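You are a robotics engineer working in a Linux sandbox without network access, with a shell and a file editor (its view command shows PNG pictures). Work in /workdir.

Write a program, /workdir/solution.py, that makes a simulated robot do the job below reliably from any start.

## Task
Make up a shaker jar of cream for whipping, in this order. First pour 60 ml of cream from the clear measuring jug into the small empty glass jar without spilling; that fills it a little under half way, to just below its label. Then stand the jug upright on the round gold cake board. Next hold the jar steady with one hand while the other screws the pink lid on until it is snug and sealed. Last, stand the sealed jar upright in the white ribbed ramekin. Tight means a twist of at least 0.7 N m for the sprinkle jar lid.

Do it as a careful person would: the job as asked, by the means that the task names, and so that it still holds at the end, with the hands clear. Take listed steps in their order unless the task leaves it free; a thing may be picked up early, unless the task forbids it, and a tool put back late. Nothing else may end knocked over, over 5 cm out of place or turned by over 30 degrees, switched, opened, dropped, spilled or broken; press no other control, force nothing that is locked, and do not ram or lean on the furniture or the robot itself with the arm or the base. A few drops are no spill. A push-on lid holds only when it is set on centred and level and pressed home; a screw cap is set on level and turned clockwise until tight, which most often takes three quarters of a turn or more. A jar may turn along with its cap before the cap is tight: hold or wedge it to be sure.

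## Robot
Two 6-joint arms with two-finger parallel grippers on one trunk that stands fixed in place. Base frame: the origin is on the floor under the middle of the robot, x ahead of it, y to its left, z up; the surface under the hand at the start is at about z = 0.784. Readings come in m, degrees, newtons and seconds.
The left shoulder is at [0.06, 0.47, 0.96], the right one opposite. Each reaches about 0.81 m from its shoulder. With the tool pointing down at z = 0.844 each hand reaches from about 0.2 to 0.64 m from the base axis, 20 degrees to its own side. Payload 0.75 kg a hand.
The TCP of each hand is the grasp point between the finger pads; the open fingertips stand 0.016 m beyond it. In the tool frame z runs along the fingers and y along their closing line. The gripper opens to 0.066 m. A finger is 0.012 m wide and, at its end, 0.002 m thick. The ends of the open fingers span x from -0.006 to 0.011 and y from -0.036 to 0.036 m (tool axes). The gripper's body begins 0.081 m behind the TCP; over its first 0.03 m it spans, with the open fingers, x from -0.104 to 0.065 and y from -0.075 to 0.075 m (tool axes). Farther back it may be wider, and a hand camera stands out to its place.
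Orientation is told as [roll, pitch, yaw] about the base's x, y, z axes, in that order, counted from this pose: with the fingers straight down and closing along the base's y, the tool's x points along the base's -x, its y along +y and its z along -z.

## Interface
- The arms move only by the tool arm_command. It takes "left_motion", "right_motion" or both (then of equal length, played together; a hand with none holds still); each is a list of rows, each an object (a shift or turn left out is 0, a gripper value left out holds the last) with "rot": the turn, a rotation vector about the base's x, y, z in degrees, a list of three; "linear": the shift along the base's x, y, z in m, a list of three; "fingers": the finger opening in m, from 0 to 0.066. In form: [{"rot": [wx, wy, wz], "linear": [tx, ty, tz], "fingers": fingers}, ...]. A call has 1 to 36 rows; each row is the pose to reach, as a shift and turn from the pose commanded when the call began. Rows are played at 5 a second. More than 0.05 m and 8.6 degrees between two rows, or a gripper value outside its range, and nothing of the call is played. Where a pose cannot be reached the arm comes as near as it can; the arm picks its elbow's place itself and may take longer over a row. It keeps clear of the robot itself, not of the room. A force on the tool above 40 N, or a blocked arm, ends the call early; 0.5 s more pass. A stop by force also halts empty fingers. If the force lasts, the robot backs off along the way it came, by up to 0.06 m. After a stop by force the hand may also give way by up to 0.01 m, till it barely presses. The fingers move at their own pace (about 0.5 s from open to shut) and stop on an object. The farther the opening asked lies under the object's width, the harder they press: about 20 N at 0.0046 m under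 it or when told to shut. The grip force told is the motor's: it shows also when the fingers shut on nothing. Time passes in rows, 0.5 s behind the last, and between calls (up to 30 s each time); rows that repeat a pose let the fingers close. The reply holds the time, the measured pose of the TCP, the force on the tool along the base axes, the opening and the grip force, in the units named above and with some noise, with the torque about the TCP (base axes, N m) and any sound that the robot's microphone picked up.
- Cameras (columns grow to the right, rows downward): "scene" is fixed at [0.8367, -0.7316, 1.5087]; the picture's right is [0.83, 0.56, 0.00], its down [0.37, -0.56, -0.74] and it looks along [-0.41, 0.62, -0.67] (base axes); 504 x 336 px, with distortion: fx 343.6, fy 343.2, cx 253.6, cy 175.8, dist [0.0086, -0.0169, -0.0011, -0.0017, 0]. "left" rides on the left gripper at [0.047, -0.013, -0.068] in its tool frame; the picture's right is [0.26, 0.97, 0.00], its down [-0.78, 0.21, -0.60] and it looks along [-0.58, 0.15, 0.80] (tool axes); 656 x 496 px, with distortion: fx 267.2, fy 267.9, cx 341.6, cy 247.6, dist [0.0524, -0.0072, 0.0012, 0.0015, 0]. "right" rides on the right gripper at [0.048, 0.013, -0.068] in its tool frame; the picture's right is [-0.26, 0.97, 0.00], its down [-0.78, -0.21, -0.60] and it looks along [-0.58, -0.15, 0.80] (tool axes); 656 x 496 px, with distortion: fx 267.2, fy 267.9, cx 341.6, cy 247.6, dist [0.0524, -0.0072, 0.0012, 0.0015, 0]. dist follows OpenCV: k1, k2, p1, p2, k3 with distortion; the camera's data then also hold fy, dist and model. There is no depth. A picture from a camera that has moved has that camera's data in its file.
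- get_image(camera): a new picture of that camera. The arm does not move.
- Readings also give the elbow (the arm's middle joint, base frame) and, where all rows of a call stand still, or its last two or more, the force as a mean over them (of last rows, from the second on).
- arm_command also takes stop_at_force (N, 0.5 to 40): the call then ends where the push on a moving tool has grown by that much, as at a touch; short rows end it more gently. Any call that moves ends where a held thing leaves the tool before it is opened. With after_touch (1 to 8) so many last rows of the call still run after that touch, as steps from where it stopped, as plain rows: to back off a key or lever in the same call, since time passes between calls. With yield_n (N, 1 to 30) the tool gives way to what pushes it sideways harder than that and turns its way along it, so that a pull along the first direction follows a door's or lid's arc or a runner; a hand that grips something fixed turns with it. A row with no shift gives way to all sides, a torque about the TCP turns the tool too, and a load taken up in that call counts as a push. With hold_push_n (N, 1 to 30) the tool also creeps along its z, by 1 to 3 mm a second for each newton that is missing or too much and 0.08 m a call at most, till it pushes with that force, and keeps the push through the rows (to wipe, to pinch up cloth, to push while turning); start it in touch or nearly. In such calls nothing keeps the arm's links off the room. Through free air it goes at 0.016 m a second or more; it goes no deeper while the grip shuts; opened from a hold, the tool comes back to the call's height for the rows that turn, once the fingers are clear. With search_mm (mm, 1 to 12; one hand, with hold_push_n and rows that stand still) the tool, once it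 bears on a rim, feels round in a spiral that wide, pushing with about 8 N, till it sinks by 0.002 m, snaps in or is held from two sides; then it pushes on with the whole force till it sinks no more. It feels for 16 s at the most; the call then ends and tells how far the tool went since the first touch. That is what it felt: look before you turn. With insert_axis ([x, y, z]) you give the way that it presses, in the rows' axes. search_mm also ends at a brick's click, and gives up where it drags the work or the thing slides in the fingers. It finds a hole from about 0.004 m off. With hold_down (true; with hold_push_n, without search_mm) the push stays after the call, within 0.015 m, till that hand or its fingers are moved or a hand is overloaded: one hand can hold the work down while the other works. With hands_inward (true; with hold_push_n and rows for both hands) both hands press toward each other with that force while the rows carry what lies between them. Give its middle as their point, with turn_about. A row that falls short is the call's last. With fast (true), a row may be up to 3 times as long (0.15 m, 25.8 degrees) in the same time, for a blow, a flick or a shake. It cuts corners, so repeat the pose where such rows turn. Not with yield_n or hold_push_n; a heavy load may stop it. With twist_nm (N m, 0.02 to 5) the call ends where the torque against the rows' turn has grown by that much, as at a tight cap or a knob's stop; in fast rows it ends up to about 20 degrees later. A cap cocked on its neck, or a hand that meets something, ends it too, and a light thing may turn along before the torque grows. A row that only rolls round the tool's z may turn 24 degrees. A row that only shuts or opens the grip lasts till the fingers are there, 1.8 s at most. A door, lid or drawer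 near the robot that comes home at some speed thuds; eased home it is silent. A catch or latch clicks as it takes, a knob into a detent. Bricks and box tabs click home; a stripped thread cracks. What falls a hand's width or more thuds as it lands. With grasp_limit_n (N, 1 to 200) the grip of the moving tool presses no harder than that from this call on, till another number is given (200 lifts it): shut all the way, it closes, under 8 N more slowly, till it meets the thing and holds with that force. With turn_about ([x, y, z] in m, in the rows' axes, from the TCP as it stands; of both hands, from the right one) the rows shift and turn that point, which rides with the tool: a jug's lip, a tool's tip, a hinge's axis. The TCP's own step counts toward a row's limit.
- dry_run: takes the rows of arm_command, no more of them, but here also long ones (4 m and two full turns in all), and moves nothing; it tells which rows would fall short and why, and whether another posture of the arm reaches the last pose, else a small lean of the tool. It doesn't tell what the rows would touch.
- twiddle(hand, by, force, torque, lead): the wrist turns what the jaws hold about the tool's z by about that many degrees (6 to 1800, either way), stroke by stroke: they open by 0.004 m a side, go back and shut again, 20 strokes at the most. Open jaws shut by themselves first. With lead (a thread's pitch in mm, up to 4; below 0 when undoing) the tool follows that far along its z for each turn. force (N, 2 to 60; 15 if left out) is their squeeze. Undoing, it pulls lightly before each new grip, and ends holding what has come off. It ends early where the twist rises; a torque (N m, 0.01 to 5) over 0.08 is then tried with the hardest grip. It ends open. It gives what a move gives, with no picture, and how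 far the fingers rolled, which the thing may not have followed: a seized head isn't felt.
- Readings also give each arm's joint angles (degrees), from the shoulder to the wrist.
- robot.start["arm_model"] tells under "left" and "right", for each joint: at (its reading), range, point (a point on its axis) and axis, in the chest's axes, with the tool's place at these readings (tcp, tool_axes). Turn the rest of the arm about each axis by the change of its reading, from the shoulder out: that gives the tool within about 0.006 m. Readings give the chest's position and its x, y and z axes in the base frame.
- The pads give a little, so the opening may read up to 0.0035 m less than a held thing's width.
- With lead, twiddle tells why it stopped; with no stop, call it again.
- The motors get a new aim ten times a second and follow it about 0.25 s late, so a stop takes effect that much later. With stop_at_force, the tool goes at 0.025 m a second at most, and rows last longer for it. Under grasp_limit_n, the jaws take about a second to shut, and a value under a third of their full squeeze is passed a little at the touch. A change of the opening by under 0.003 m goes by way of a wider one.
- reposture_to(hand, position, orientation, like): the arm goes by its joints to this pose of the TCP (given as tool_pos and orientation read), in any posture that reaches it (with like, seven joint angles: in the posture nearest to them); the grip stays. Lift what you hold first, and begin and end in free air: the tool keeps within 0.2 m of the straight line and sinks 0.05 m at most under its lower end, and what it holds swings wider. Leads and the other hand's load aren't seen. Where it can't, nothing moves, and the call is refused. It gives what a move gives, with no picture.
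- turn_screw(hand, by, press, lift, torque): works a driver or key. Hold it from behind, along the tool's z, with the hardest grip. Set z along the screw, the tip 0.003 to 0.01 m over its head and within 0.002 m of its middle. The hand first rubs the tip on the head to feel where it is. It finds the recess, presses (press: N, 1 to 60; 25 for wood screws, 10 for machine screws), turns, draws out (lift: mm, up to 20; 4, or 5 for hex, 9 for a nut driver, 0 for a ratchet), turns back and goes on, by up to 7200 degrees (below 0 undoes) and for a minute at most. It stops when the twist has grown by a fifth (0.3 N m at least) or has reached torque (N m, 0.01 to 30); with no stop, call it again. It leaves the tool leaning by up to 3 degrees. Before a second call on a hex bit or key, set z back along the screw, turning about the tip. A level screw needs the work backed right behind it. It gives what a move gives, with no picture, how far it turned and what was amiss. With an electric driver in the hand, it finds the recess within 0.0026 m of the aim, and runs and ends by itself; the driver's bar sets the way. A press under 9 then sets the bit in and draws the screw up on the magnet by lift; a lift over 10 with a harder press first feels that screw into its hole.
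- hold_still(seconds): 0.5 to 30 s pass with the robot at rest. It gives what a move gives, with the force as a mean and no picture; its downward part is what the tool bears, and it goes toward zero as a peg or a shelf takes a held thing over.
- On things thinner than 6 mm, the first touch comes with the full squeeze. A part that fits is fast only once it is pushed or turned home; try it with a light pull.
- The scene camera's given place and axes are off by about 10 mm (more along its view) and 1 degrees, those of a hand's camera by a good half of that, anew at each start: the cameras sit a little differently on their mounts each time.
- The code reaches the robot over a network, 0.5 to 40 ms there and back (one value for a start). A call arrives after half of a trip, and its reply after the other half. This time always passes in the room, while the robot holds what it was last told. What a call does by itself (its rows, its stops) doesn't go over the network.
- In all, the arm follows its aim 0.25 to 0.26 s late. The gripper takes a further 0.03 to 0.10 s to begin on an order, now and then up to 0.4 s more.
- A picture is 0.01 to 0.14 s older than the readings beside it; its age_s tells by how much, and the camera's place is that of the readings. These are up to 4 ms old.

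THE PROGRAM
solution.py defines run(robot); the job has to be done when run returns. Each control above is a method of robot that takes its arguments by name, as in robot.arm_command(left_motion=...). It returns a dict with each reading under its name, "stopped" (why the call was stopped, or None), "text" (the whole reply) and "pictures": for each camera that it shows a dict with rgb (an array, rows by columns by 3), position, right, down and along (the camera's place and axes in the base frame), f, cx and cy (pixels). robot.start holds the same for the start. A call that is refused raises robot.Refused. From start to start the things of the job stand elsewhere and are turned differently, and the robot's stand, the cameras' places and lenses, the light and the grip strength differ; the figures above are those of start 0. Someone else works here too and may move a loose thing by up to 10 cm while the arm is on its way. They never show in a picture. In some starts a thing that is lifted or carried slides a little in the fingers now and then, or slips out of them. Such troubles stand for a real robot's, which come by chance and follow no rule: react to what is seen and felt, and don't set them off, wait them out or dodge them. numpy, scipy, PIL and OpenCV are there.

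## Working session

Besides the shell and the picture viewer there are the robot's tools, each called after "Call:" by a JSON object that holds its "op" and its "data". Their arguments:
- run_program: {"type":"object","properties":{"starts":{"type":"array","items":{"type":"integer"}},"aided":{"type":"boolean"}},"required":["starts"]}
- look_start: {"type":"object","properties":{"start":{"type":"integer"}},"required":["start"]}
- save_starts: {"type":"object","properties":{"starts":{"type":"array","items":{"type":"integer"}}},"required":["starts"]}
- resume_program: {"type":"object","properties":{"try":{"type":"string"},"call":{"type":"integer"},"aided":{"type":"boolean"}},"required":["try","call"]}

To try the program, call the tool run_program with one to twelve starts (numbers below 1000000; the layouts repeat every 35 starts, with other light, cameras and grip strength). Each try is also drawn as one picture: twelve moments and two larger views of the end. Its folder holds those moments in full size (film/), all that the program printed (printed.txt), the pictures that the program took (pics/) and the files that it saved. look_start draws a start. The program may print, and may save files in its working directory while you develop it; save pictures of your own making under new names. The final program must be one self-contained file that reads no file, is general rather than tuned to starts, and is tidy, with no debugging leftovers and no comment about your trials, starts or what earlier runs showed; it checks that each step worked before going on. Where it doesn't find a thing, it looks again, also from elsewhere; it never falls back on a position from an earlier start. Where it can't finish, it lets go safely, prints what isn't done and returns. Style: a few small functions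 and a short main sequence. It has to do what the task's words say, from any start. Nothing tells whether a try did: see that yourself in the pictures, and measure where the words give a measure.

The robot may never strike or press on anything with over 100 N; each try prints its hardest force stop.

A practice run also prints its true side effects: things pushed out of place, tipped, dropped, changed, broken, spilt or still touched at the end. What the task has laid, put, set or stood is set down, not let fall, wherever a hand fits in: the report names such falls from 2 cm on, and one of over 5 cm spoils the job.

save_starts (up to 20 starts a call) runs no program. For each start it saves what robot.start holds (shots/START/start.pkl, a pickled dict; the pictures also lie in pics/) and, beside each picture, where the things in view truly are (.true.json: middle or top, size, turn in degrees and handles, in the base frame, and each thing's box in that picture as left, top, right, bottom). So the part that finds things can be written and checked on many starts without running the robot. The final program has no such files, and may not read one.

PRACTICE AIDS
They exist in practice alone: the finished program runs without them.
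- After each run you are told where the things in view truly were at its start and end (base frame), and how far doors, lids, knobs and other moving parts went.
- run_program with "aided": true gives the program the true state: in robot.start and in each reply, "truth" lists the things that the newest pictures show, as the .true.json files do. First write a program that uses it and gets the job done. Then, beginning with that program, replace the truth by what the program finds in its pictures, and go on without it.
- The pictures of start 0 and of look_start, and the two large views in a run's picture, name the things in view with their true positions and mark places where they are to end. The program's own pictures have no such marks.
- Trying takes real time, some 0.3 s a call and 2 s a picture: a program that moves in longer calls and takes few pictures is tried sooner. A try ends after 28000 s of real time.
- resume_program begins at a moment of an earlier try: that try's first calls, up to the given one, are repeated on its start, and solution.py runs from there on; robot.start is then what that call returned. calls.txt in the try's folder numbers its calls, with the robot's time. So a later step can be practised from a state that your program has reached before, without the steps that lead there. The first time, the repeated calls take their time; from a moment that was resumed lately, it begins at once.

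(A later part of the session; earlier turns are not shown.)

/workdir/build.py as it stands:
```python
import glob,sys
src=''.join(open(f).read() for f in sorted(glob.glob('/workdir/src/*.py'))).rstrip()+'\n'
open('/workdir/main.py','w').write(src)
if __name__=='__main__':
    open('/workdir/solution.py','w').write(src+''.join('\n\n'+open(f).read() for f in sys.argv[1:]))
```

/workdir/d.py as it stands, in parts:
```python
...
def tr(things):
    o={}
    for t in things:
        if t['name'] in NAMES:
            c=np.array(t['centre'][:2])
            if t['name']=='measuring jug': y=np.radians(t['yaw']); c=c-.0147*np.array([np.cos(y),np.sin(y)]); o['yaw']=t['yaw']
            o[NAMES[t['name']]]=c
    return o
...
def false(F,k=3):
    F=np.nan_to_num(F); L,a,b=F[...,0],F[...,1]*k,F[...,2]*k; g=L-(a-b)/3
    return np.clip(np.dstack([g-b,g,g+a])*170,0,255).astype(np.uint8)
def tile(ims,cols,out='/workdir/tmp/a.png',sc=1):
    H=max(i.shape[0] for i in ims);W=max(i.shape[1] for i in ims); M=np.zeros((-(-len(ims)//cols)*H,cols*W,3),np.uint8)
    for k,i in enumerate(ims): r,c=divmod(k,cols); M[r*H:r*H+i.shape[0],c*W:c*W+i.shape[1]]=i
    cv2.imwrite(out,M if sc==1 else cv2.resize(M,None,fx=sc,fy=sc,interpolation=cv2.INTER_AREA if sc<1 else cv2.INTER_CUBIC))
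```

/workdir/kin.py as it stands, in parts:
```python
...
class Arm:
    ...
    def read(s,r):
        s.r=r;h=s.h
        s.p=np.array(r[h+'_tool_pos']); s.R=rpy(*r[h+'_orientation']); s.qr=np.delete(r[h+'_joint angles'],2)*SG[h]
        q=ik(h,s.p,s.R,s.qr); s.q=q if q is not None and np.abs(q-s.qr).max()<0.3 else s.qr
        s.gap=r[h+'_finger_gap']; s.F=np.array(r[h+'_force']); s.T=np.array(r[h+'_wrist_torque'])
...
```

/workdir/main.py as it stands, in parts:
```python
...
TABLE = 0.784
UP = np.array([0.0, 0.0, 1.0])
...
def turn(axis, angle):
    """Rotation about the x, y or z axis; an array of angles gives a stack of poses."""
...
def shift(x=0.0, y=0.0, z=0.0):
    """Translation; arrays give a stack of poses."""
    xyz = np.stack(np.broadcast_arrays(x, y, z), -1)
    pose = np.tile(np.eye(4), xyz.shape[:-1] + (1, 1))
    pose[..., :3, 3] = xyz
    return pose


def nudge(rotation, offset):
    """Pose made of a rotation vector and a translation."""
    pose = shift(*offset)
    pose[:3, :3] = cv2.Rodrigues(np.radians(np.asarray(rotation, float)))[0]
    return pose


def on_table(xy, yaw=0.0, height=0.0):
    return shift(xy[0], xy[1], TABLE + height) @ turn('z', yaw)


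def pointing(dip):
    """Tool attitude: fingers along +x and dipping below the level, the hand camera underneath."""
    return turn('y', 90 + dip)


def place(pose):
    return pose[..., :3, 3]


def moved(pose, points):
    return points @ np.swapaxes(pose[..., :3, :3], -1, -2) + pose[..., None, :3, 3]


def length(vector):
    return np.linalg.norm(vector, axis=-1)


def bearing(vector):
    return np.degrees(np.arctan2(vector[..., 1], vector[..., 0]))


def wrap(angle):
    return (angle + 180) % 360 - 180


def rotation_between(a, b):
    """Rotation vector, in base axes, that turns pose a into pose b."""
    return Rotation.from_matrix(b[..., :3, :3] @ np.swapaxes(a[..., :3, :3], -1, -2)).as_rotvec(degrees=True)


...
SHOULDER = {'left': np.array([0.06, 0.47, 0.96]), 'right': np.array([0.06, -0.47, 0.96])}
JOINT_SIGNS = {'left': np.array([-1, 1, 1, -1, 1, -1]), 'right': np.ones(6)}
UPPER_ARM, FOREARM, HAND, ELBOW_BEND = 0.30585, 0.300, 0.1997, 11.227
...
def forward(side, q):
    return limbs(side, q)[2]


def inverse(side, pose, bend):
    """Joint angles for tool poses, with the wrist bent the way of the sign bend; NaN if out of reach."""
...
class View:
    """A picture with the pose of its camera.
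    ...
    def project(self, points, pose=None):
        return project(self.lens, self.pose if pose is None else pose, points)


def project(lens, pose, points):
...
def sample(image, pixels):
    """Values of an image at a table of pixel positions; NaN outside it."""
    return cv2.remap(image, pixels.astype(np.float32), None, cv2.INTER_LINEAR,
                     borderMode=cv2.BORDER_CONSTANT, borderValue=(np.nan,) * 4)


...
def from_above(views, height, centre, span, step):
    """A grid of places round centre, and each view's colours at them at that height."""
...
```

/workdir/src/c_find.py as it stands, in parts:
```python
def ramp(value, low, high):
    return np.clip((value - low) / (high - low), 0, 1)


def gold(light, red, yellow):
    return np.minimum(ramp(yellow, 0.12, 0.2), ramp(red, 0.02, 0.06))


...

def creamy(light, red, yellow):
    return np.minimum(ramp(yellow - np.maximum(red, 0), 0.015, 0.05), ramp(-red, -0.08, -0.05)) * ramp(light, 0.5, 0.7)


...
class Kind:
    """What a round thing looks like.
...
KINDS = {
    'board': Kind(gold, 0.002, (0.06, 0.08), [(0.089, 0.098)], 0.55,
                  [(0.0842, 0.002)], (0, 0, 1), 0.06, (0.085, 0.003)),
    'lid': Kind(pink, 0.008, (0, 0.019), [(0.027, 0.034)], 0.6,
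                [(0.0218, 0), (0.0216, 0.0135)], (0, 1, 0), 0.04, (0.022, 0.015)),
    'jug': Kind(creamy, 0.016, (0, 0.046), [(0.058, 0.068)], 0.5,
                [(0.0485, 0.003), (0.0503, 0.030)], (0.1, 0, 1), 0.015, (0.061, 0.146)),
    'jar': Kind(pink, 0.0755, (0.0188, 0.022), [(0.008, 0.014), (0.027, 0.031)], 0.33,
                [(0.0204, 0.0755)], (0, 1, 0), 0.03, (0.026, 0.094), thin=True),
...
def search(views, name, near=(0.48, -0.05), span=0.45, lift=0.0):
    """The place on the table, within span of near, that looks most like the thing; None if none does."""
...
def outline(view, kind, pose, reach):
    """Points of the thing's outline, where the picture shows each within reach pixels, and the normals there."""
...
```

```bash
cd /workdir && python - <<'E'
s=open('src/c_find.py').read()
s=s.replace("""    return np.minimum(ramp(yellow, 0.12, 0.2), ramp(red, 0.02, 0.06))""","""    return np.minimum(ramp(yellow, 0.12, 0.2), ramp(red, -0.02, 0.02))""")
s=s.replace("""def creamy(""","""def rosy(light, red, yellow):
    return ramp(red - np.maximum(yellow, 0), -0.04, 0.14)


def creamy(""").replace("'jar': Kind(pink","'jar': Kind(rosy")
open('src/c_find.py','w').write(s)
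E
cat > src/d_calib.py <<'E'
# ---------------------------------------------------------------- calibration

class Model:
    """How an arm differs from its readings: camera turn and shift, joint offsets and shoulder shift."""

    SPREAD = np.r_[[0.4] * 3, 0.006, 0.006, 0.008, 0.7, 0.7, 0.7, 3, 3, 3, [0.005] * 3]

    def __init__(self, side):
        self.side, self.errors = side, np.zeros(15)

    def limbs(self, q):
        return [shift(*self.errors[12:]) @ pose for pose in limbs(self.side, q + self.errors[6:12])]

    def tool(self, q):
        return self.limbs(q)[2]

    def joints(self, pose, bend):
        return inverse(self.side, shift(*-self.errors[12:]) @ pose, bend) - self.errors[6:12]

    def camera(self, q, told):
        mount = np.linalg.inv(forward(self.side, q)) @ told
        return self.tool(q) @ shift(*self.errors[3:6]) @ mount @ nudge(self.errors[:3], (0, 0, 0))


def fit_models(views, spots, sightings, noise):
    """Adjust the arm models and the things' places to sightings (view index, name, points, pixels, normals).

    Returns each thing's mean miss in pixels.
    """
    names = sorted({sighting[1] for sighting in sightings})
    models = list({view.arm.model: None for view in views})
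    counts = [len(sighting[2]) for sighting in sightings]
    shot = np.repeat([sighting[0] for sighting in sightings], counts)
    thing = np.repeat([names.index(sighting[1]) for sighting in sightings], counts)
    points, pixels, normals = (np.concatenate(column) for column in list(zip(*sightings))[2:])
    owner = np.array([models.index(view.arm.model) for view in views])
    q, told = np.array([view.q for view in views]), np.array([view.told for view in views])
    lens = np.array([view.lens for view in views])[shot].T[..., None]
    poses = told.copy()

    def misses(x):
        for i, model in enumerate(models):
            model.errors = x[15 * i:15 * i + 15] * Model.SPREAD
            poses[owner == i] = model.camera(q[owner == i], told[owner == i])
        feet = np.insert(x[15 * len(models):].reshape(-1, 2), 2, TABLE, 1)
        shown = project(lens, poses[shot], (points + feet[thing])[:, None])[:, 0]
        miss = np.sum((shown - pixels) * normals, 1) / noise
        return np.r_[miss / (1 + miss**2) ** 0.35, x[:15 * len(models)]]

    guess = np.concatenate([model.errors / Model.SPREAD for model in models] + [spots[name] for name in names])
    x = least_squares(misses, guess, x_scale='jac', ftol=1e-4, max_nfev=15).x
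    miss = np.abs(misses(x)[:len(thing)]) * noise
    spots.update(zip(names, x[15 * len(models):].reshape(-1, 2)))
    for view, pose in zip(views, poses):
        view.pose = pose
    return {name: miss[thing == i].mean() for i, name in enumerate(names)}


def calibrate(views, spots):
    """Find the arms' errors from many views: first by the things' middles, then by their outlines."""
    for span, noise in ((0.11, 5.0), (0.03, 3.0)):
        middles = []
        for (i, view), name in itertools.product(enumerate(views), ('board', 'lid', 'jug')):
            spot = search([view], name, spots[name], span)
            if spot is not None:
                middle = np.tile(KINDS[name].height * UP, (2, 1))
                middles.append((i, name, middle, view.project(moved(on_table(spot), middle)), np.eye(2)))
        fit_models(views, spots, middles, noise)
    spots['jar'] = search(views, 'jar')
    for reach, noise in ((5, 2.0), (3, 1.0), (2, 0.7)):
        edges = [(i, name, *outline(view, KINDS[name], on_table(spots[name]), reach))
                 for i, view in enumerate(views) for name in ('board', 'lid', 'jug', 'jar') if spots[name] is not None]
        miss = fit_models(views, spots, edges, noise)
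    return miss


E
cat >> d.py <<'E'
def readq(h,r):
    qr=np.delete(r[h+'_joint angles'],2)*JOINT_SIGNS[h]; o=r[h+'_orientation']
    q=inverse(h,shift(*r[h+'_tool_pos'])@turn('z',o[2])@turn('y',o[1])@turn('x',o[0])@pointing(90),np.sign(qr[4]))
    return q if np.abs(q-qr).max()<.3 else qr
class FA:
    def __init__(s,h): s.model=Model(h); s.side=h
def mkviews(log):
    A={h:FA(h) for h in('left','right')}; V=[]
    for h,q,r,g in log: A[h].q=readq(h,r); V.append(View(g['pictures'][h],A[h]))
    return A,V
E
cat > t4.py <<'E'
from d import *
def work(A,spots):
    P=[('left',on_table(spots['lid'],y,.018)@pointing(90),1,'lid') for y in(-120,-30,60)]+[('right',on_table(spots['jar'],70,.05)@pointing(12),-1,'jar'),('right',on_table(spots['jug'],80,.095)@shift(y=-.096)@pointing(5),-1,'jug'),('right',on_table(spots['jar'],70,.24)@shift(y=-.1)@pointing(5)@turn('z',-70),-1,'jar')]
    return P
for run in (16,22,41):
    s,log=pickle.load(open(f'runs/007_start{run}/log.pkl','rb')); t=tr(s['truth']); sv=View(s['pictures']['scene'])
    rough={n:search([sv],n) for n in('board','lid','jug')}
    A,V=mkviews(log); sp=dict(rough); t0=time.time(); print(calibrate(V,sp),time.time()-t0); print({n:((sp[n]-t[n])*1000).round(1) for n in sp})
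    for h in A: print(h,(A[h].model.errors*np.r_[[1]*3,[1000]*3,[1]*6,[1000]*3]).round(1))
    W=[(h,A[h].model.joints(P,b),P,n) for h,P,b,n in work(A,sp)]; del V
    for k in range(4):
        B,V=mkviews(log[k::4]); s2=dict(rough); t0=time.time(); calibrate(V,s2)
        print('  ',round(time.time()-t0,1),*[((place(B[h].model.tool(q))-place(P)-np.r_[s2[n]-sp[n],0])*1000).round(1) for h,q,P,n in W], [round(length(rotation_between(B[h].model.tool(q),P)),1).item() for h,q,P,n in W])
        for n in('jar','ramekin'):
            f=search(V,n); m,g=search.last; print('       ',n,((f-t[n])*1000).round(0),m.max(),m[length(g-t[n])>0.06].max(),end='')
        print()
E
python t4.py
```

```text
{'board': np.float64(0.21358181245068256), 'jar': np.float64(0.19848078682794892), 'jug': np.float64(0.20530141141044828), 'lid': np.float64(0.22596068826543095)} 10.965640783309937
{'board': array([11.8, 11.4]), 'lid': array([4.3, 6. ]), 'jug': array([12.1,  6.6]), 'jar': array([6.4, 6.8])}
left [  0.2  -0.4  -0.3  -2.2   3.5   2.1   1.7  -0.3  -0.1  -1.6  -2.7   0.6 -14.9   0.8  -4.5]
right [ -0.5   0.1   0.1  11.9   2.9 -16.5   1.3  -0.2  -0.2  -0.1   0.3   0.   15.2  -0.9  -3.7]
   2.4 [ 0.1 -0.2  0.4] [ 0.1 -0.2  0.4] [ 0.1 -0.2  0.4] [-0.3 -0.3  0.5] [-1.2 -2.8  0.5] [-1.4 -3.   0.4] [1.7, 1.7, 1.7, 1.6, 1.6, 1.6]
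        jar [ 6. -3.] 0.6333972 0.03684377        ramekin [ 2. -4.] 0.6281296 0.40913895
   2.4 [ 0.5 -0.7 -0.6] [ 0.5 -0.7 -0.6] [ 0.5 -0.7 -0.6] [-0.6 -0.1 -0. ] [-0.9 -2.5  0.1] [-1.5 -2.7 -0.2] [1.7, 1.7, 1.7, 1.6, 1.6, 1.6]
        jar [ 6. -3.] 0.6182494 0.04158631        ramekin [ 2. -4.] 0.6060542 0.3805024
   2.3 [-0.2 -0.2 -0.2] [-0.2 -0.2 -0.2] [-0.2 -0.2 -0.2] [0.3 0.1 0.2] [-0.3 -2.6  0.1] [-0.9 -2.8  0.1] [1.7, 1.7, 1.7, 1.7, 1.7, 1.7]
        jar [ 6. -5.] 0.6681706 0.052578464        ramekin [ 2. -4.] 0.6239325 0.4743788
   2.4 [-0.1  0.2  0.3] [-0.1  0.2  0.3] [-0.1  0.2  0.3] [ 0.1  0.  -0.1] [-0.4 -2.9 -0.1] [-0.9 -2.8 -0. ] [1.7, 1.7, 1.7, 1.7, 1.7, 1.7]
        jar [ 6. -5.] 0.6507976 0.038544707        ramekin [ 2. -4.] 0.61140835 0.36132416
{'board': np.float64(0.1561598577825105), 'jar': np.float64(0.20394051005411504), 'jug': np.float64(0.2413683410148007), 'lid': np.float64(0.2233822239243241)} 8.599695682525635
{'board': array([5.8, 1.8]), 'lid': array([4.9, 1.1]), 'jug': array([5.5, 1.4]), 'jar': array([4.9, 0.9])}
left [-0.6  0.2 -0.5  4.6  1.  -3.5  0.3 -0.4  0.3 -0.8 -1.  -4.   0.9  0.6 -1.5]
right [ 0.2  0.1  0.2  2.1 -3.3 -8.2  0.  -0.  -0.4  0.2 -1.2 -0.3 -0.6 -0.7 -3. ]
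   2.3 [ 0.2 -0.1 -0.1] [ 0.2 -0.1 -0.1] [ 0.2 -0.1 -0.1] [ 0.3  0.  -0.4] [ 0.4  0.1 -0.4] [ 0.2 -0.  -0.4] [0.3, 0.3, 0.3, 0.1, 0.0, 0.1]
        jar [4. 1.] 0.72220206 0.067721635        ramekin [2. 3.] 0.60961896 0.33389235
   2.5 [-0.2 -0.2  0.2] [-0.2 -0.2  0.2] [-0.2 -0.2  0.2] [-0.2  0.2 -0.4] [ 0.2 -0.  -0.5] [-0.1  0.1 -0.2] [0.3, 0.3, 0.3, 0.1, 0.1, 0.1]
        jar [4. 1.] 0.6960999 0.051707655        ramekin [2. 3.] 0.6012655 0.4555274
   2.4 [-0.1  0.3  0.1] [-0.1  0.3  0.1] [-0.1  0.3  0.1] [-0.2 -0.4  0.6] [-0.3 -0.2  0.8] [-0.1 -0.2  0.5] [0.3, 0.3, 0.3, 0.1, 0.2, 0.1]
        jar [4. 1.] 0.7343052 0.06758691        ramekin [2. 3.] 0.56597936 0.3983955
   2.3 [ 0.  -0.1 -0.1] [ 0.  -0.1 -0.1] [ 0.  -0.1 -0.1] [ 0.  -0.2  0.2] [-0.1 -0.3  0.2] [-0.  -0.2  0.2] [0.4, 0.4, 0.4, 0.1, 0.1, 0.1]
        jar [4. 1.] 0.7283615 0.027054325        ramekin [2. 3.] 0.5664569 0.36397475
{'board': np.float64(0.21422237385825194), 'jar': np.float64(0.23034704251078447), 'jug': np.float64(0.312028093741837), 'lid': np.float64(0.2797611337570293)} 9.53422236442566
{'board': array([ 5.2, -3.8]), 'lid': array([ 7.7, -2.7]), 'jug': array([ 5.9, -1.8]), 'jar': array([ 6.3, -2. ])}
left [-0.4 -0.1 -0.  -5.5 -3.3  2.8  0.4 -0.2 -0.3 -2.8 -2.8 -3.8 -2.4  2.7 -4.1]
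right [-0.3 -0.1 -0.  -1.4  1.3  6.6 -1.3 -0.2 -0.3  2.8  0.7  0.3  2.7 -2.6 -1.8]
   2.9 [-0.1 -0.1 -0. ] [-0.1 -0.1 -0. ] [-0.1 -0.1 -0. ] [-0.1  0.   0.2] [-0.1 -0.1  0. ] [-0.2 -0.1  0.2] [0.0, 0.0, 0.0, 0.1, 0.1, 0.1]
        jar [ 6. -1.] 0.71065646 0.057412207        ramekin [ 2. -3.] 0.60646045 0.3800315
   2.5 [-0.2  0.5 -0.2] [-0.2  0.5 -0.2] [-0.2  0.5 -0.2] [ 0.2 -0.6  0. ] [ 0.1 -0.4  0.2] [ 0.3 -0.4  0. ] [0.1, 0.1, 0.1, 0.1, 0.1, 0.1]
        jar [ 6. -1.] 0.7506238 0.06718728        ramekin [ 2. -3.] 0.62848145 0.49980298
   2.7 [0.  0.  0.3] [0.  0.  0.3] [0.  0.  0.3] [-0.2  0.1  0.1] [-0.1  0.2  0.1] [-0.1  0.2  0.1] [0.1, 0.1, 0.1, 0.1, 0.1, 0.1]
        jar [ 5. -1.] 0.73754245 0.053511277        ramekin [ 2. -3.] 0.6030022 0.42271864
   2.7 [ 0.2 -0.1  0.1] [ 0.2 -0.1  0.1] [ 0.2 -0.1  0.1] [-0.1  0.4 -0.6] [ 0.1  0.3 -0.5] [-0.   0.4 -0.6] [0.1, 0.1, 0.1, 0.1, 0.1, 0.1]
        jar [ 6. -1.] 0.7185082 0.041333407        ramekin [ 2. -3.] 0.5864499 0.38814744
```

```bash
cd /workdir && sed -i 's/3, 3, 3, \[0.005\] \* 3\]/3, 3, 3, 0.001, 0.001, 0.003]/' src/d_calib.py && cat > t5.py <<'E'
from d import *
ims=[]
for run in (16,22,41):
    s,log=pickle.load(open(f'runs/007_start{run}/log.pkl','rb')); t=tr(s['truth']); sv=View(s['pictures']['scene'])
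    sp={n:search([sv],n) for n in('board','lid','jug')}
    A,V=mkviews(log[::4]); print(calibrate(V,sp)); print({n:((sp[n]-t[n])*1000).round(1) for n in sp})
    for h in A: print(h,(A[h].model.errors*np.r_[[1]*3,[1000]*3,[1]*6,[1000]*3]).round(1))
    f=search(V,'ramekin'); m,g=search.last; m[length(g-t['ramekin'])<0.06]=0; print(g[np.unravel_index(m.argmax(),m.shape)],t)
    for h in(0.025,0.046,.132):
        g,L=from_above(V,h,(.48,-.05),.45,.002); ims.append(false(np.nanmedian(L,0)))
    g,L=from_above(V,.025,(.48,-.05),.45,.002); plain=(L[...,0]>.75)&(np.abs(L[...,1:]).max(-1)<.025); ims.append(cv2.cvtColor((255*plain.sum(0)/np.maximum(1,np.isfinite(L[...,0]).sum(0))).astype(np.uint8),8))
tile(ims,4)
E
python t5.py 2>&1 | grep -v -i warn
```

```text
  g,L=from_above(V,h,(.48,-.05),.45,.002); ims.append(false(np.nanmedian(L,0)))
{'board': np.float64(0.21011459851163639), 'jar': np.float64(0.1800536466354878), 'jug': np.float64(0.18310445969130595), 'lid': np.float64(0.21533163286280313)}
{'board': array([ 5.2, -6.9]), 'lid': array([ 7.5, -4.2]), 'jug': array([ 4.7, -4.4]), 'jar': array([ 6.2, -4.4])}
left [ 0.2 -0.4 -0.3 -1.4  3.6  1.8 -0.  -0.4  0.  -1.6 -2.8  0.7 -0.1  0.8 -4.1]
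right [ -0.5   0.1   0.1  11.9   2.9 -16.4  -0.6  -0.2  -0.2  -0.1   0.2  -0.1   0.1  -0.8  -3.1]
[ 0.865 -0.217] {'yaw': -144.0, 'jug': array([ 0.407, -0.243]), 'jar': array([ 0.424, -0.007]), 'board': array([ 0.647, -0.226]), 'ramekin': array([0.61 , 0.111]), 'lid': array([0.4  , 0.105])}
{'board': np.float64(0.16656199530118299), 'jar': np.float64(0.20012725133990886), 'jug': np.float64(0.23624067830224305), 'lid': np.float64(0.2080053679583672)}
{'board': array([5.4, 2.8]), 'lid': array([4.1, 1.5]), 'jug': array([5.2, 1.9]), 'jar': array([4.3, 1.3])}
left [-0.6 -0.1 -0.2  4.9  1.5 -3.4  0.3 -0.4  0.3 -0.8 -1.  -4.4  0.1  0.7 -1.7]
right [ 0.2  0.2  0.2  2.2 -3.3 -8.3  0.2 -0.1 -0.3  0.3 -1.1 -0.2 -0.1 -0.7 -3.7]
[0.862 0.065] {'yaw': 5.0, 'jug': array([ 0.281, -0.252]), 'jar': array([ 0.282, -0.059]), 'board': array([ 0.582, -0.248]), 'ramekin': array([ 0.488, -0.021]), 'lid': array([0.32, 0.05]), 'cup': array([ 0.6 , -0.05])}
{'board': np.float64(0.213038274298881), 'jar': np.float64(0.23277410070516902), 'jug': np.float64(0.30334119562135575), 'lid': np.float64(0.2831331622323109)}
{'board': array([ 4.7, -6.2]), 'lid': array([ 9. , -4.5]), 'jug': array([ 5.5, -3. ]), 'jar': array([ 6.9, -3.6])}
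left [-0.5 -0.1 -0.1 -5.3 -3.5  2.8  0.1 -0.1 -0.4 -2.8 -2.8 -3.8 -0.2  2.6 -3.6]
right [-0.3 -0.1 -0.1 -1.6  1.6  6.7 -1.6 -0.3 -0.3  2.8  0.7  0.5  0.2 -2.6 -2.3]
[0.87 0.21] {'yaw': -8.0, 'jug': array([ 0.277, -0.102]), 'jar': array([0.336, 0.073]), 'board': array([ 0.525, -0.127]), 'ramekin': array([0.558, 0.105]), 'lid': array([0.4  , 0.215])}
```

View /workdir/tmp/a.png

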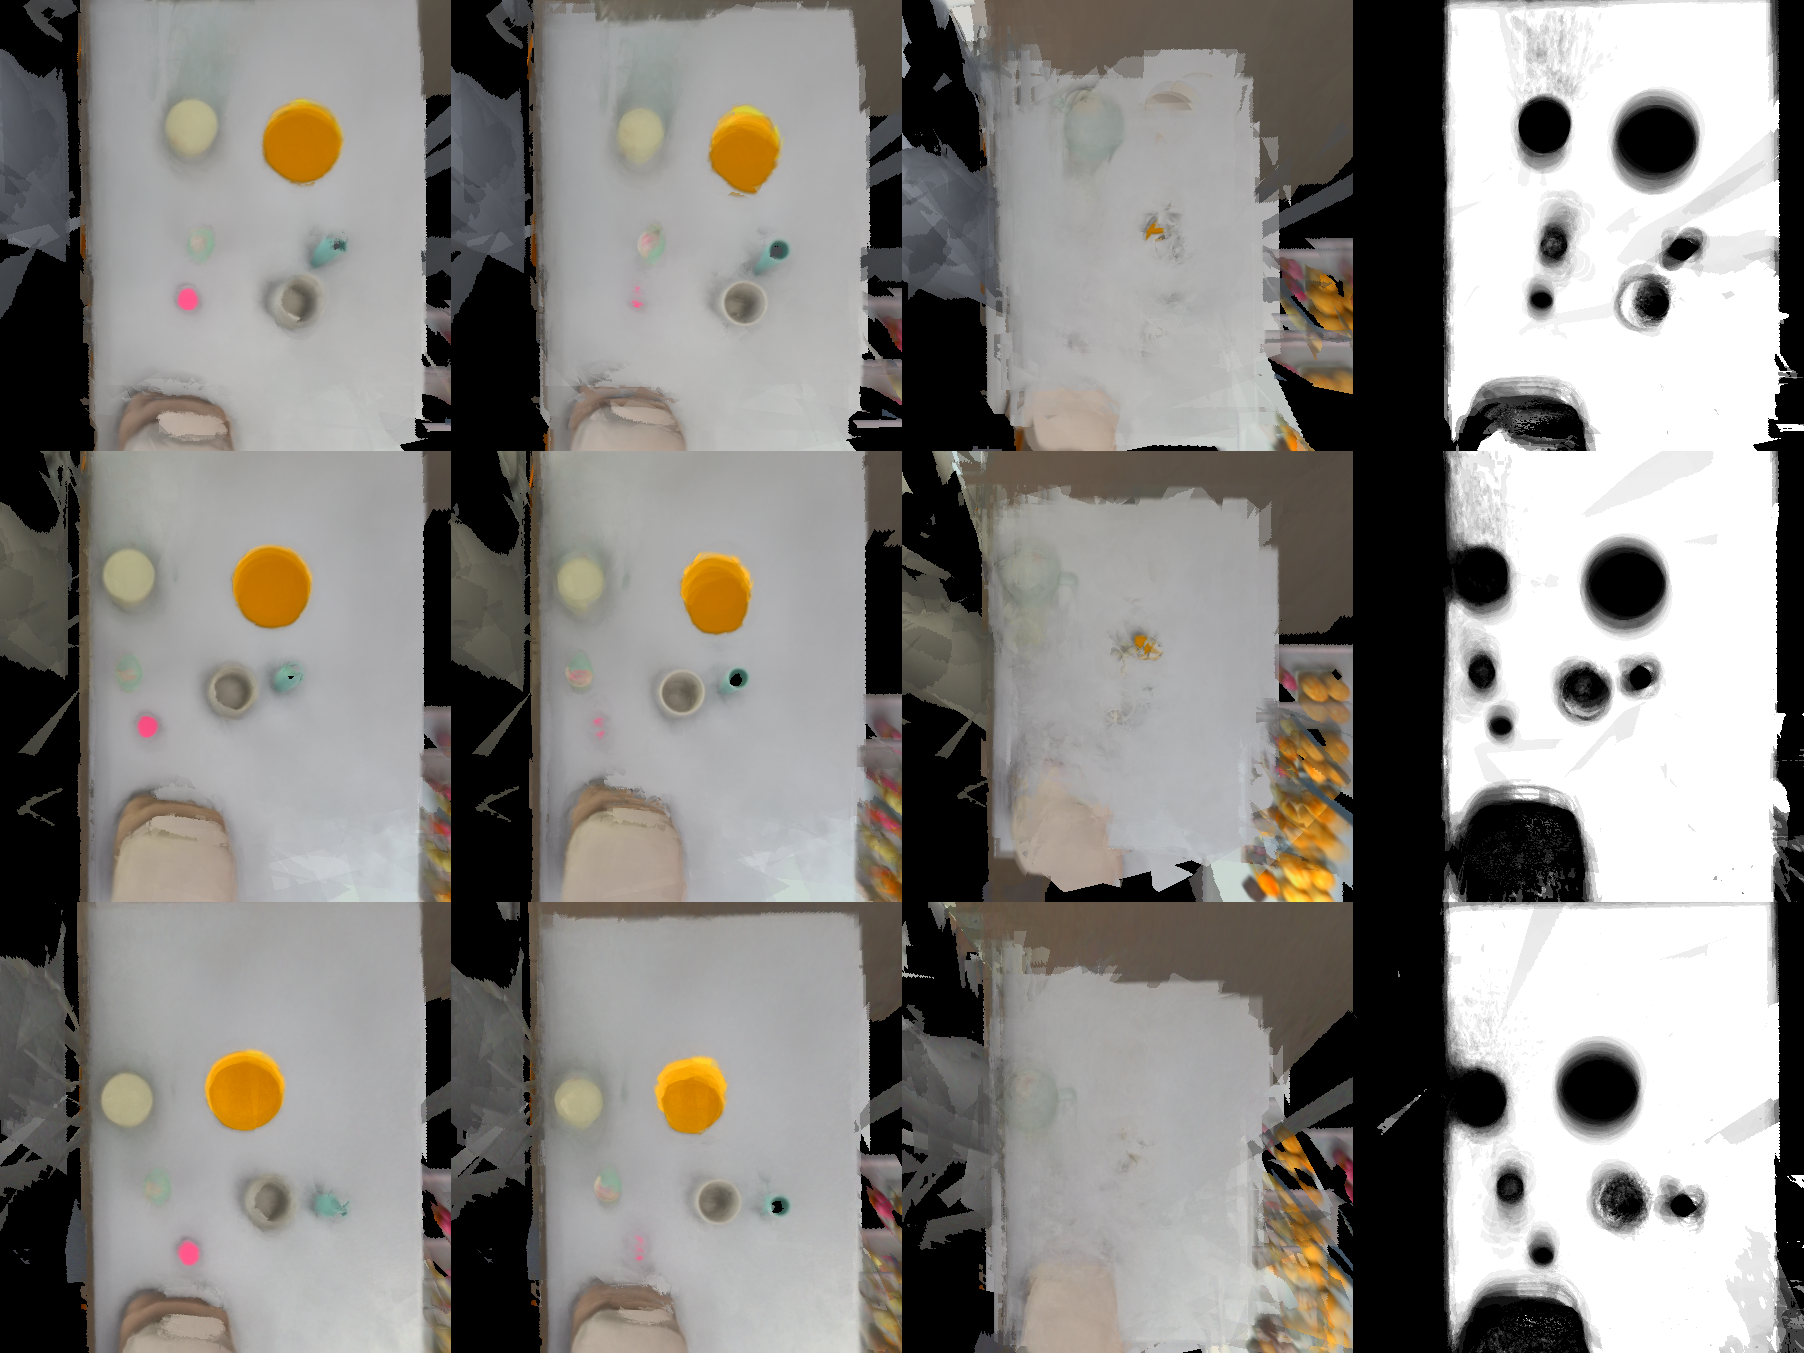

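```bash
cd /workdir && cat > t6.py <<'E'
from d import *
import os
if not os.path.exists('tmp/edges.pkl'):
  D={}
  for run in (16,22,41):
    s,log=pickle.load(open(f'runs/007_start{run}/log.pkl','rb')); t=tr(s['truth']); sv=View(s['pictures']['scene'])
    sp={n:search([sv],n) for n in('board','lid','jug')}
    A,V=mkviews(log); calibrate(V,sp)
    D[run]=t,[(v.arm.side,v.q,v.told,v.lens,l[1],[(n,*outline(v,KINDS[n],on_table(sp[n]),2)) for n in sp]) for v,l in zip(V,log)]; del V
  pickle.dump(D,open('tmp/edges.pkl','wb'))
D=pickle.load(open('tmp/edges.pkl','rb'))
N=['board','lid','jug','jar']
def grav(h,q):
    def E(q):
        e,w,t=limbs(h,q); return 1.0*e[:,2,3]+0.8*w[:,2,3]+.7*(t[:,2,3]-.11*t[:,2,2]-.02*t[:,2,0])
    return -np.array([(E(q+.01*d)-E(q-.01*d))/np.radians(.02)*9.81 for d in np.eye(6)]).T
groups={'shift':3,'flex':6,'len':3,'back':6,'dead':6,'size':4,'gain':6,'tilt':2,'f':3}
for use in ([],['shift'],['flex'],['len'],['shift','flex'],['shift','len'],['shift','back'],['shift','dead'],['shift','size'],['shift','gain'],['shift','tilt'],['shift','f']):
  print(use)
  for run,(t,O) in D.items():
    for h in('left','right'):
        o=[x for x in O if x[0]==h]; q=np.array([x[1] for x in o]); told=np.array([x[2] for x in o]); lens=o[0][3]; cmd=np.array([x[4] for x in o])
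        S=[(i,N.index(n),P[::2],u[::2],nn[::2]) for i,x in enumerate(o) for n,P,u,nn in x[5]]; c=[len(s[2]) for s in S]
        shot=np.repeat([s[0] for s in S],c); th=np.repeat([s[1] for s in S],c); P,u,nn=(np.concatenate(a) for a in list(zip(*S))[2:])
        feet=np.array([[*t[n],TABLE] for n in N]); mount=np.linalg.inv(forward(h,q))@told; G=grav(h,q)
        def f(x):
            e={k:np.zeros(n) for k,n in groups.items()}; i=20
            for k in use: e[k]=x[i:i+groups[k]]; i+=groups[k]
            qq=(q+x[6:12]+G*e['flex']*.1+np.tanh(G*20)*e['back']*.1+np.clip((cmd-q)/[.15,1,.45,.3,.4,.3],-2,2)*e['dead']*.1+(q-q.mean(0))*e['gain']/1000).T
            T=shift(*SHOULDER[h]+e['shift']/1000)@nudge([*e['tilt']*.1,0],[0,0,0])@turn('z',qq[0])@shift(x=e['len'][2]/1000)@turn('y',qq[1]+ELBOW_BEND)@shift(z=UPPER_ARM+e['len'][0]/1000)@turn('y',qq[2]-ELBOW_BEND)@shift(z=FOREARM+e['len'][1]/1000)@turn('z',qq[3])@turn('y',qq[4])@turn('z',qq[5])@shift(z=HAND)
            C=T@shift(*x[3:6]/1000)@mount@nudge(x[:3],(0,0,0)); F=feet+np.insert(x[12:20].reshape(4,2),2,0,1)/1000
            PP=P*np.c_[1+e['size'][th]/1000,1+e['size'][th]/1000,np.ones(len(th))]; ln=np.array(lens); ln[:2]+=e['f'][0]; ln[2:4]+=e['f'][1:]
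            m=((project(ln,C[shot],(PP+F[th])[:,None])[:,0]-u)*nn).sum(1)/.7
            return np.r_[m/(1+m*m)**.35,x[:12]/np.r_[[.3]*3,[10]*3,[5]*6],x[12:20]*10,x[20:]/5]
        r=least_squares(f,np.zeros(20+sum(groups[k] for k in use)),x_scale='jac',ftol=1e-4)
        print('  ',run,h,round(r.cost),r.x[20:].round(1),'   ',r.x[6:12].round(1))
E
python t6.py
```

```text
[]
   16 left 1852 []     [-0.1 -0.2  0.5 -1.6 -2.7  0.4]
   16 right 507 []     [ 0.2  0.3 -0.3 -0.1  0.2  0.1]
   22 left 558 []     [-0.1 -0.3  0.3 -0.7 -1.  -4.5]
   22 right 1607 []     [ 0.4  0.4  0.   0.2 -1.2 -0.3]
   41 left 2181 []     [ 0.   0.1  0.5 -2.7 -2.9 -4.3]
   41 right 728 []     [-1.   0.1 -0.3  2.7  0.8  0.3]
['shift']
   16 left 471 [-11.    2.8  -4.2]     [ 0.4 -0.3 -0.1 -1.6 -2.7  0.6]
   16 right 357 [-1.9  0.6 -3.2]     [-0.  -0.1 -0.2 -0.1  0.3 -0. ]
   22 left 432 [-2.9  0.2 -1.2]     [ 0.1 -0.4  0.3 -0.8 -1.  -4.4]
   22 right 404 [-6.7 -1.2 -2.6]     [-0.1  0.1 -0.4  0.2 -1.2 -0.2]
   41 left 610 [-11.9   2.8  -3.5]     [ 0.8 -0.1 -0.3 -2.8 -2.8 -3.8]
   41 right 585 [-0.2 -2.2 -1.4]     [-0.9 -0.1 -0.3  2.8  0.7  0.4]
['flex']
   16 left 1367 [-0.   0.9  0.3 10.3  1.8 22.2]     [ 0.  -2.1  1.4 -1.7 -2.8  0.6]
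   16 right 440 [0.  0.1 0.  3.7 2.7 2. ]     [ 0.1 -0.  -0.1 -0.1  0.2  0. ]
   22 left 505 [-0.   0.2  0.2  2.  -0.4  5.9]     [-0.  -0.7  0.5 -0.8 -1.  -4.5]
   22 right 1133 [-0.   0.8  0.1 10.3  4.9 21.8]     [ 0.3 -1.2  0.6  0.3 -1.3 -0.3]
   41 left 1685 [ 0.   1.3  0.9 12.9  3.6 12.2]     [ 0.3 -2.2  1.  -3.  -3.  -4.1]
   41 right 667 [-0.   0.3 -0.2  2.2  1.2  4.4]     [-1.  -0.4  0.1  2.7  0.7  0.3]
['len']
   16 left 1402 [-4.3 -3.6 -0.3]     [-0.1 -0.3  0.3 -1.6 -2.9  0.5]
   16 right 490 [-0.8 -1.   1.6]     [ 0.2  0.1 -0.1 -0.1  0.2  0.1]
   22 left 526 [-0.1 -0.3 -1.2]     [-0.1 -0.2  0.2 -0.7 -1.  -4.5]
   22 right 1275 [-3.7 -3.9  2.3]     [ 0.4  0.1 -0.   0.2 -1.3 -0.4]
   41 left 1741 [-3.9 -5.9  0. ]     [ 0.1  0.1 -0.  -2.8 -3.1 -4.2]
   41 right 643 [-1.3 -0.8 -0.1]     [-1.   0.  -0.3  2.7  0.7  0.3]
['shift', 'flex']
   16 left 462 [-10.9   2.7  -4.3  -0.   -0.   -0.    0.   -1.2   2.6]     [ 0.4 -0.3 -0.1 -1.6 -2.7  0.6]
   16 right 353 [-2.1  0.4 -2.7  0.  -0.1 -0.1  0.2  0.2 -1.1]     [-0.   0.  -0.3 -0.1  0.3 -0. ]
   22 left 415 [-2.9  0.  -2.2  0.  -0.   0.1 -1.  -2.  -0.9]     [ 0.2 -0.3  0.2 -0.8 -0.9 -4.4]
   22 right 396 [-6.8 -1.5 -1.8 -0.  -0.1  0.3  0.5 -0.1  3.2]     [-0.1  0.2 -0.6  0.2 -1.1 -0.2]
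   41 left 602 [-11.8   2.7  -4.   -0.    0.1   0.6   0.2  -0.1  -1.8]     [ 0.8 -0.3 -0.5 -2.8 -2.8 -3.8]
   41 right 576 [ 0.  -1.9 -2.3  0.   0.1 -0.1 -0.3 -0.8  2.3]     [-0.9 -0.3 -0.2  2.8  0.8  0.4]
['shift', 'len']
   16 left 449 [-11.9   4.   -3.8   1.4   1.1  -0.9]     [ 0.4 -0.1 -0.2 -1.6 -2.7  0.6]
   16 right 351 [-2.3  0.3 -2.8  0.2  0.3  0.4]     [-0.  -0.1 -0.2 -0.1  0.3 -0. ]
   22 left 409 [-3.2  1.4 -1.   1.4  0.6 -0.7]     [ 0.1 -0.2  0.1 -0.8 -1.  -4.4]
   22 right 390 [-6.9 -1.6 -2.  -0.   0.4  0.7]     [-0.1  0.  -0.3  0.2 -1.2 -0.2]
   41 left 584 [-12.2   3.6  -3.6   1.3   0.5  -1.2]     [ 0.8  0.1 -0.5 -2.8 -2.8 -3.8]
   41 right 577 [ 0.  -1.8 -1.8 -0.3  0.4 -1.2]     [-0.9 -0.1 -0.4  2.8  0.7  0.4]
['shift', 'back']
   16 left 467 [-11.    2.7  -4.1   0.   -0.    0.    0.1  -0.2   0.2]     [ 0.4 -0.3 -0.1 -1.6 -2.7  0.6]
   16 right 356 [-1.9  0.6 -3.2 -0.   0.  -0.  -0.   0.1 -0.1]     [-0.  -0.1 -0.2 -0.1  0.3 -0. ]
   22 left 424 [-2.8  0.3 -1.4 -0.  -0.   0.  -0.  -0.6  0.1]     [ 0.1 -0.4  0.2 -0.8 -0.9 -4.4]
   22 right 401 [-6.7 -1.2 -2.5 -0.   0.  -0.   0.   0.   0.3]     [-0.1  0.1 -0.4  0.2 -1.2 -0.2]
   41 left 609 [-12.    2.8  -3.6  -0.   -0.   -0.   -0.1  -0.1  -0.1]     [ 0.8 -0.1 -0.3 -2.8 -2.8 -3.8]
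   41 right 583 [-0.2 -2.2 -1.4  0.  -0.  -0.  -0.   0.1  0.2]     [-0.9 -0.1 -0.3  2.8  0.7  0.4]
['shift', 'dead']
   16 left 460 [-11.    2.7  -4.   -0.   -0.    0.   -0.2   0.   -0.1]     [ 0.4 -0.3 -0.1 -1.6 -2.7  0.6]
   16 right 354 [-1.9  0.6 -3.2  0.   0.   0.  -0.  -0.   0.1]     [-0.  -0.1 -0.2 -0.1  0.3 -0. ]
   22 left 428 [-2.9  0.2 -1.2  0.   0.   0.1  0.   0.1  0. ]     [ 0.1 -0.3  0.2 -0.8 -1.  -4.4]
   22 right 400 [-6.7 -1.2 -2.5  0.   0.1  0.  -0.   0.1 -0. ]     [-0.1  0.1 -0.4  0.2 -1.2 -0.2]
   41 left 596 [-12.1   2.9  -3.6  -0.1   0.2   0.    0.1  -0.   -0. ]     [ 0.8 -0.1 -0.3 -2.8 -2.8 -3.8]
   41 right 582 [-0.2 -2.2 -1.5  0.   0.1  0.   0.  -0.  -0.1]     [-0.9 -0.1 -0.3  2.8  0.8  0.4]
['shift', 'size']
   16 left 398 [-10.7   2.5  -3.9  -8.8  -2.9  -5.6  -8.5]     [ 0.4 -0.2 -0.1 -1.6 -2.7  0.6]
   16 right 327 [-2.   0.7 -3.6  2.1 -4.  -3.8 -5.2]     [-0.  -0.2 -0.2 -0.1  0.3 -0. ]
   22 left 400 [-2.7  0.1 -1.1 -2.4 -0.2 -8.3 -5.9]     [ 0.1 -0.3  0.2 -0.8 -1.  -4.4]
   22 right 360 [-6.8 -1.1 -3.1  2.1 -8.6 -3.7 -6.4]     [-0.1 -0.  -0.4  0.2 -1.2 -0.2]
   41 left 589 [-11.8   2.7  -3.1  -4.8   1.8  -0.4  -2.2]     [ 0.8 -0.1 -0.3 -2.8 -2.8 -3.8]
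   41 right 507 [ -0.6  -2.2  -1.1   4.2 -13.8  -0.2 -11.1]     [-0.9 -0.1 -0.3  2.7  0.7  0.4]
['shift', 'gain']
   16 left 446 [-10.7   2.4  -4.    1.8   3.    2.4   0.2   1.6   0.2]     [ 0.4 -0.3 -0.1 -1.6 -2.6  0.6]
   16 right 350 [-2.1  0.4 -2.5 -0.1 -0.9  0.3 -0.4 -0.1  0.1]     [-0.   0.  -0.3 -0.1  0.3 -0. ]
   22 left 409 [-3.   0.6 -1.4 -0.   2.2  2.3  0.8  1.3  0. ]     [ 0.1 -0.3  0.1 -0.8 -1.  -4.4]
   22 right 390 [-6.5 -1.2 -2.   0.9 -0.7  0.1 -0.5 -0.1  0.2]     [-0.1  0.1 -0.4  0.2 -1.1 -0.2]
   41 left 574 [-11.    2.4  -3.5   2.6   5.6   2.5  -0.3   0.3   0.2]     [ 0.8 -0.4 -0.1 -2.8 -2.8 -3.8]
   41 right 579 [-0.1 -2.  -1.8 -0.3  1.  -0.  -0.2 -0.2  0.1]     [-0.9 -0.2 -0.3  2.8  0.7  0.4]
['shift', 'tilt']
   16 left 462 [-10.9   3.   -4.3  -1.4   0.7]     [ 0.4 -0.2 -0.1 -1.6 -2.7  0.6]
   16 right 332 [-1.2  0.4 -2.2 -0.3  2.4]     [ 0.  -0.2 -0.2 -0.1  0.3 -0. ]
   22 left 377 [-3.   0.7 -2.8 -3.9  0.3]     [ 0.1 -0.1  0.2 -0.7 -1.  -4.4]
   22 right 380 [-6.1 -1.3 -1.8 -0.7  2.4]     [-0.1 -0.1 -0.3  0.2 -1.2 -0.2]
   41 left 591 [-12.4   3.1  -4.3  -2.4  -1.7]     [ 0.8  0.2 -0.4 -2.8 -2.8 -3.8]
   41 right 555 [ 0.3 -2.8 -1.4  1.6  1.4]     [-0.9 -0.1 -0.3  2.7  0.7  0.3]
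['shift', 'f']
   16 left 463 [-11.    2.7  -4.   -0.8  -0.   -0.2]     [ 0.4 -0.3 -0.1 -1.6 -2.7  0.6]
   16 right 346 [-1.8  0.6 -3.3  0.4 -0.3 -0.2]     [-0.  -0.1 -0.2 -0.1  0.3  0. ]
   22 left 417 [-2.9  0.2 -0.9 -0.7 -0.5 -0.4]     [ 0.1 -0.3  0.3 -0.7 -1.  -4.3]
   22 right 395 [-6.7 -1.3 -2.5  0.2 -0.3 -0.3]     [-0.1  0.1 -0.4  0.2 -1.2 -0.2]
   41 left 588 [-12.1   2.8  -3.   -0.9  -0.4  -0.6]     [ 0.8 -0.1 -0.3 -2.8 -2.8 -3.7]
   41 right 553 [-0.2 -2.3 -1.3 -0.2 -0.7 -0.5]     [-0.9 -0.1 -0.3  2.8  0.7  0.4]
```

```bash
cd /workdir && sed -i 's/    SPREAD = .*/    SPREAD = np.r_[[0.25] * 3, [0.005] * 3, [0.4] * 3, [2.0] * 3, 0.003, 0.002, 0.002]/' src/d_calib.py && cat >> src/c_find.py <<'E'
HANDLE_LINE = np.array([(0.066, 0.132), (0.072, 0.132), (0.078, 0.1315), (0.084, 0.130), (0.090, 0.126), (0.094, 0.120)]
                       + [(0.0928 + 0.032 * height, height) for height in np.arange(0.112, 0.03, -0.007)])


def handle_match(view, spot, yaws):
    """For each yaw of the jug, how well the picture shows both edges of its handle there."""
    poses = on_table(spot, yaws)
    spine = np.insert(HANDLE_LINE, 1, 0, 1)
    along = np.gradient(spine, axis=0)
    along /= length(along)[:, None]
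    middle = view.project(moved(poses, spine))
    run, wide, thick = (view.project(moved(poses, spine + offset)) - middle
                        for offset in (0.005 * along, (0, 0.011, 0), 0.005 * np.cross(along, (0, 1, 0))))
    normal = run[..., ::-1] * (1, -1) / (length(run)[..., None] + 1e-9)
    half = np.hypot(np.sum(wide * normal, -1), np.sum(thick * normal, -1))[..., None]
    shade = np.where(view.hidden > 0, np.nan, view.colour @ np.float32((1, 1, 0)))
    steps = [sample(shade, middle + way * normal * (half + 1.2)) - sample(shade, middle + way * normal * (half - 1.2))
             for way in (1, -1)]
    steps = np.clip(np.nan_to_num(steps), -0.02, 0.04)
    return (steps.min(0) + steps.mean(0)).mean(1) / 0.08


E
cat > t7.py <<'E'
from d import *
ims=[]
for run in (16,22,41):
    s,log=pickle.load(open(f'runs/007_start{run}/log.pkl','rb')); t=tr(s['truth']); sv=View(s['pictures']['scene'])
    sp={n:search([sv],n) for n in('board','lid','jug')}
    A,V=mkviews(log[::4]); calibrate(V,sp); print({n:((sp[n]-t[n])*1000).round(1) for n in sp})
    t['yaw']+=bearing(sp['board']-sp['lid'])-bearing(t['board']-t['lid'])
    Y=np.arange(-180,180,.5); M=np.array([handle_match(v,sp['jug'],Y) for v in V]); far=np.abs(wrap(Y-t['yaw']))>15
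    for v,m in zip(V+[V[0]],list(M)+[M.mean(0)]):
        d=place(v.pose)-[*sp['jug'],.86]; print(v.arm.side,'d %.2f az %4.0f el %2.0f  err %6.1f  peak %.2f other %.2f'%(length(d),wrap(bearing(d)-t['yaw']),np.degrees(np.arcsin(d[2]/length(d))),wrap(Y[m.argmax()]-t['yaw']),m[~far].max(),m[far].max()))
E
python t7.py
```

```text
{'board': array([ 5.8, -5.5]), 'lid': array([ 7.3, -3.4]), 'jug': array([ 5.3, -3.5]), 'jar': array([ 6.3, -3.6])}
left d 0.53 az  -99 el 42  err   -0.7  peak 0.89 other 0.49
left d 0.56 az -115 el 32  err   -2.7  peak 0.75 other 0.46
left d 0.59 az -129 el 25  err -152.2  peak 0.31 other 0.56
left d 0.69 az -125 el 26  err -149.7  peak 0.63 other 0.65
left d 0.60 az -115 el 25  err -138.7  peak 0.43 other 0.50
left d 0.66 az -110 el 29  err   -2.2  peak 0.74 other 0.52
left d 0.62 az -100 el 28  err   -3.7  peak 0.81 other 0.51
left d 0.53 az -113 el 34  err   -1.2  peak 0.73 other 0.47
left d 0.62 az -133 el 41  err -110.7  peak 0.25 other 0.55
left d 0.48 az  -93 el 61  err   -0.2  peak 0.78 other 0.10
left d 0.78 az -118 el 30  err   -3.2  peak 0.66 other 0.65
left d 0.62 az -118 el 25  err -141.7  peak 0.04 other 0.47
right d 0.45 az  -16 el 71  err   -1.7  peak 0.68 other 0.13
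right d 0.43 az   24 el 68  err   -4.7  peak 0.29 other 0.11
right d 0.37 az   50 el 68  err   -0.7  peak 0.71 other 0.12
right d 0.44 az  -70 el 50  err  151.8  peak 0.01 other 0.16
right d 0.42 az  -78 el 56  err   -0.7  peak 0.89 other 0.20
right d 0.42 az -121 el 62  err   -0.2  peak 0.65 other 0.07
right d 0.34 az   28 el 77  err   -0.7  peak 0.83 other 0.12
right d 0.42 az  -35 el 50  err   -1.2  peak 0.71 other 0.26
right d 0.50 az   86 el 60  err   -1.2  peak 0.82 other 0.18
right d 0.32 az -162 el 72  err   64.8  peak 0.05 other 0.06
right d 0.42 az -120 el 49  err   -0.7  peak 0.77 other 0.20
left d 0.53 az  -99 el 42  err   -0.7  peak 0.53 other 0.03
{'board': array([5. , 1.7]), 'lid': array([4.2, 1. ]), 'jug': array([4.8, 1.4]), 'jar': array([4.3, 0.9])}
left d 0.39 az   88 el 45  err   -0.7  peak 1.00 other 0.23
left d 0.55 az   74 el 31  err   53.3  peak 0.00 other 0.28
left d 0.72 az   75 el 25  err   -1.7  peak 1.00 other 0.71
left d 0.53 az   76 el 47  err    5.8  peak 0.68 other 0.38
left d 0.65 az   91 el 37  err   -0.2  peak 1.00 other 0.52
left d 0.71 az   60 el 25  err    0.3  peak 0.97 other 0.40
left d 0.61 az   78 el 29  err   -0.7  peak 1.00 other 0.60
left d 0.56 az   99 el 46  err   -0.2  peak 1.00 other 0.34
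left d 0.54 az   93 el 36  err   -0.7  peak 1.00 other 0.38
left d 0.66 az   63 el 39  err   -0.7  peak 0.83 other 0.52
left d 0.46 az   70 el 42  err   -0.7  peak 1.00 other 0.60
left d 0.55 az   66 el 50  err   -0.2  peak 1.00 other 0.51
right d 0.42 az -129 el 79  err    0.3  peak 0.71 other 0.12
right d 0.33 az   26 el 64  err    2.3  peak 0.55 other 0.10
right d 0.39 az  110 el 56  err   -0.2  peak 0.84 other 0.24
right d 0.32 az   -5 el 75  err   -0.2  peak 0.66 other 0.06
right d 0.37 az  -75 el 67  err    0.8  peak 0.77 other 0.14
right d 0.38 az  -51 el 54  err   -0.7  peak 0.72 other 0.09
right d 0.35 az  175 el 67  err    0.3  peak 0.99 other 0.10
right d 0.37 az -106 el 84  err    0.3  peak 0.87 other 0.07
right d 0.36 az -156 el 78  err    0.3  peak 0.88 other 0.19
right d 0.37 az  -30 el 48  err    2.3  peak 0.32 other 0.09
right d 0.41 az    2 el 56  err   -0.2  peak 0.78 other 0.03
left d 0.39 az   88 el 45  err    0.3  peak 0.76 other 0.05
{'board': array([ 5.5, -3.5]), 'lid': array([ 7.7, -2.5]), 'jug': array([ 6.1, -1.7]), 'jar': array([ 6.4, -1.9])}
left d 0.46 az  123 el 51  err -149.1  peak 0.47 other 0.64
left d 0.47 az  119 el 58  err    1.4  peak 0.69 other 0.27
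left d 0.54 az   81 el 42  err    0.4  peak 1.00 other 0.48
left d 0.48 az   58 el 41  err    0.4  peak 0.86 other 0.48
left d 0.45 az   94 el 44  err    0.4  peak 1.00 other 0.27
left d 0.60 az   87 el 29  err    0.4  peak 0.99 other 0.59
left d 0.55 az  108 el 38  err   81.9  peak 0.46 other 0.50
left d 0.65 az   96 el 36  err    1.9  peak 1.00 other 0.45
left d 0.52 az   62 el 30  err    2.4  peak 0.94 other 0.39
left d 0.41 az  101 el 70  err    0.4  peak 0.83 other 0.22
left d 0.51 az   50 el 55  err    1.4  peak 0.72 other 0.25
left d 0.47 az   90 el 31  err   -0.1  peak 0.91 other 0.53
right d 0.43 az  -65 el 68  err    0.9  peak 0.80 other 0.14
right d 0.45 az  -14 el 54  err    0.9  peak 0.52 other 0.13
right d 0.33 az   80 el 62  err   -0.1  peak 0.67 other 0.12
right d 0.41 az   69 el 79  err   79.9  peak 0.02 other 0.19
right d 0.60 az  -44 el 42  err   -1.1  peak 0.67 other 0.46
right d 0.50 az  -79 el 50  err    1.4  peak 0.95 other 0.49
right d 0.44 az  -41 el 77  err    0.9  peak 0.81 other 0.16
right d 0.43 az  -60 el 41  err   -0.6  peak 0.67 other 0.42
right d 0.36 az  -80 el 77  err    0.9  peak 0.65 other 0.16
right d 0.34 az -106 el 64  err    0.9  peak 0.70 other 0.13
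right d 0.40 az  -79 el 63  err    0.9  peak 0.83 other 0.26
left d 0.46 az  123 el 51  err    0.9  peak 0.70 other 0.03
```

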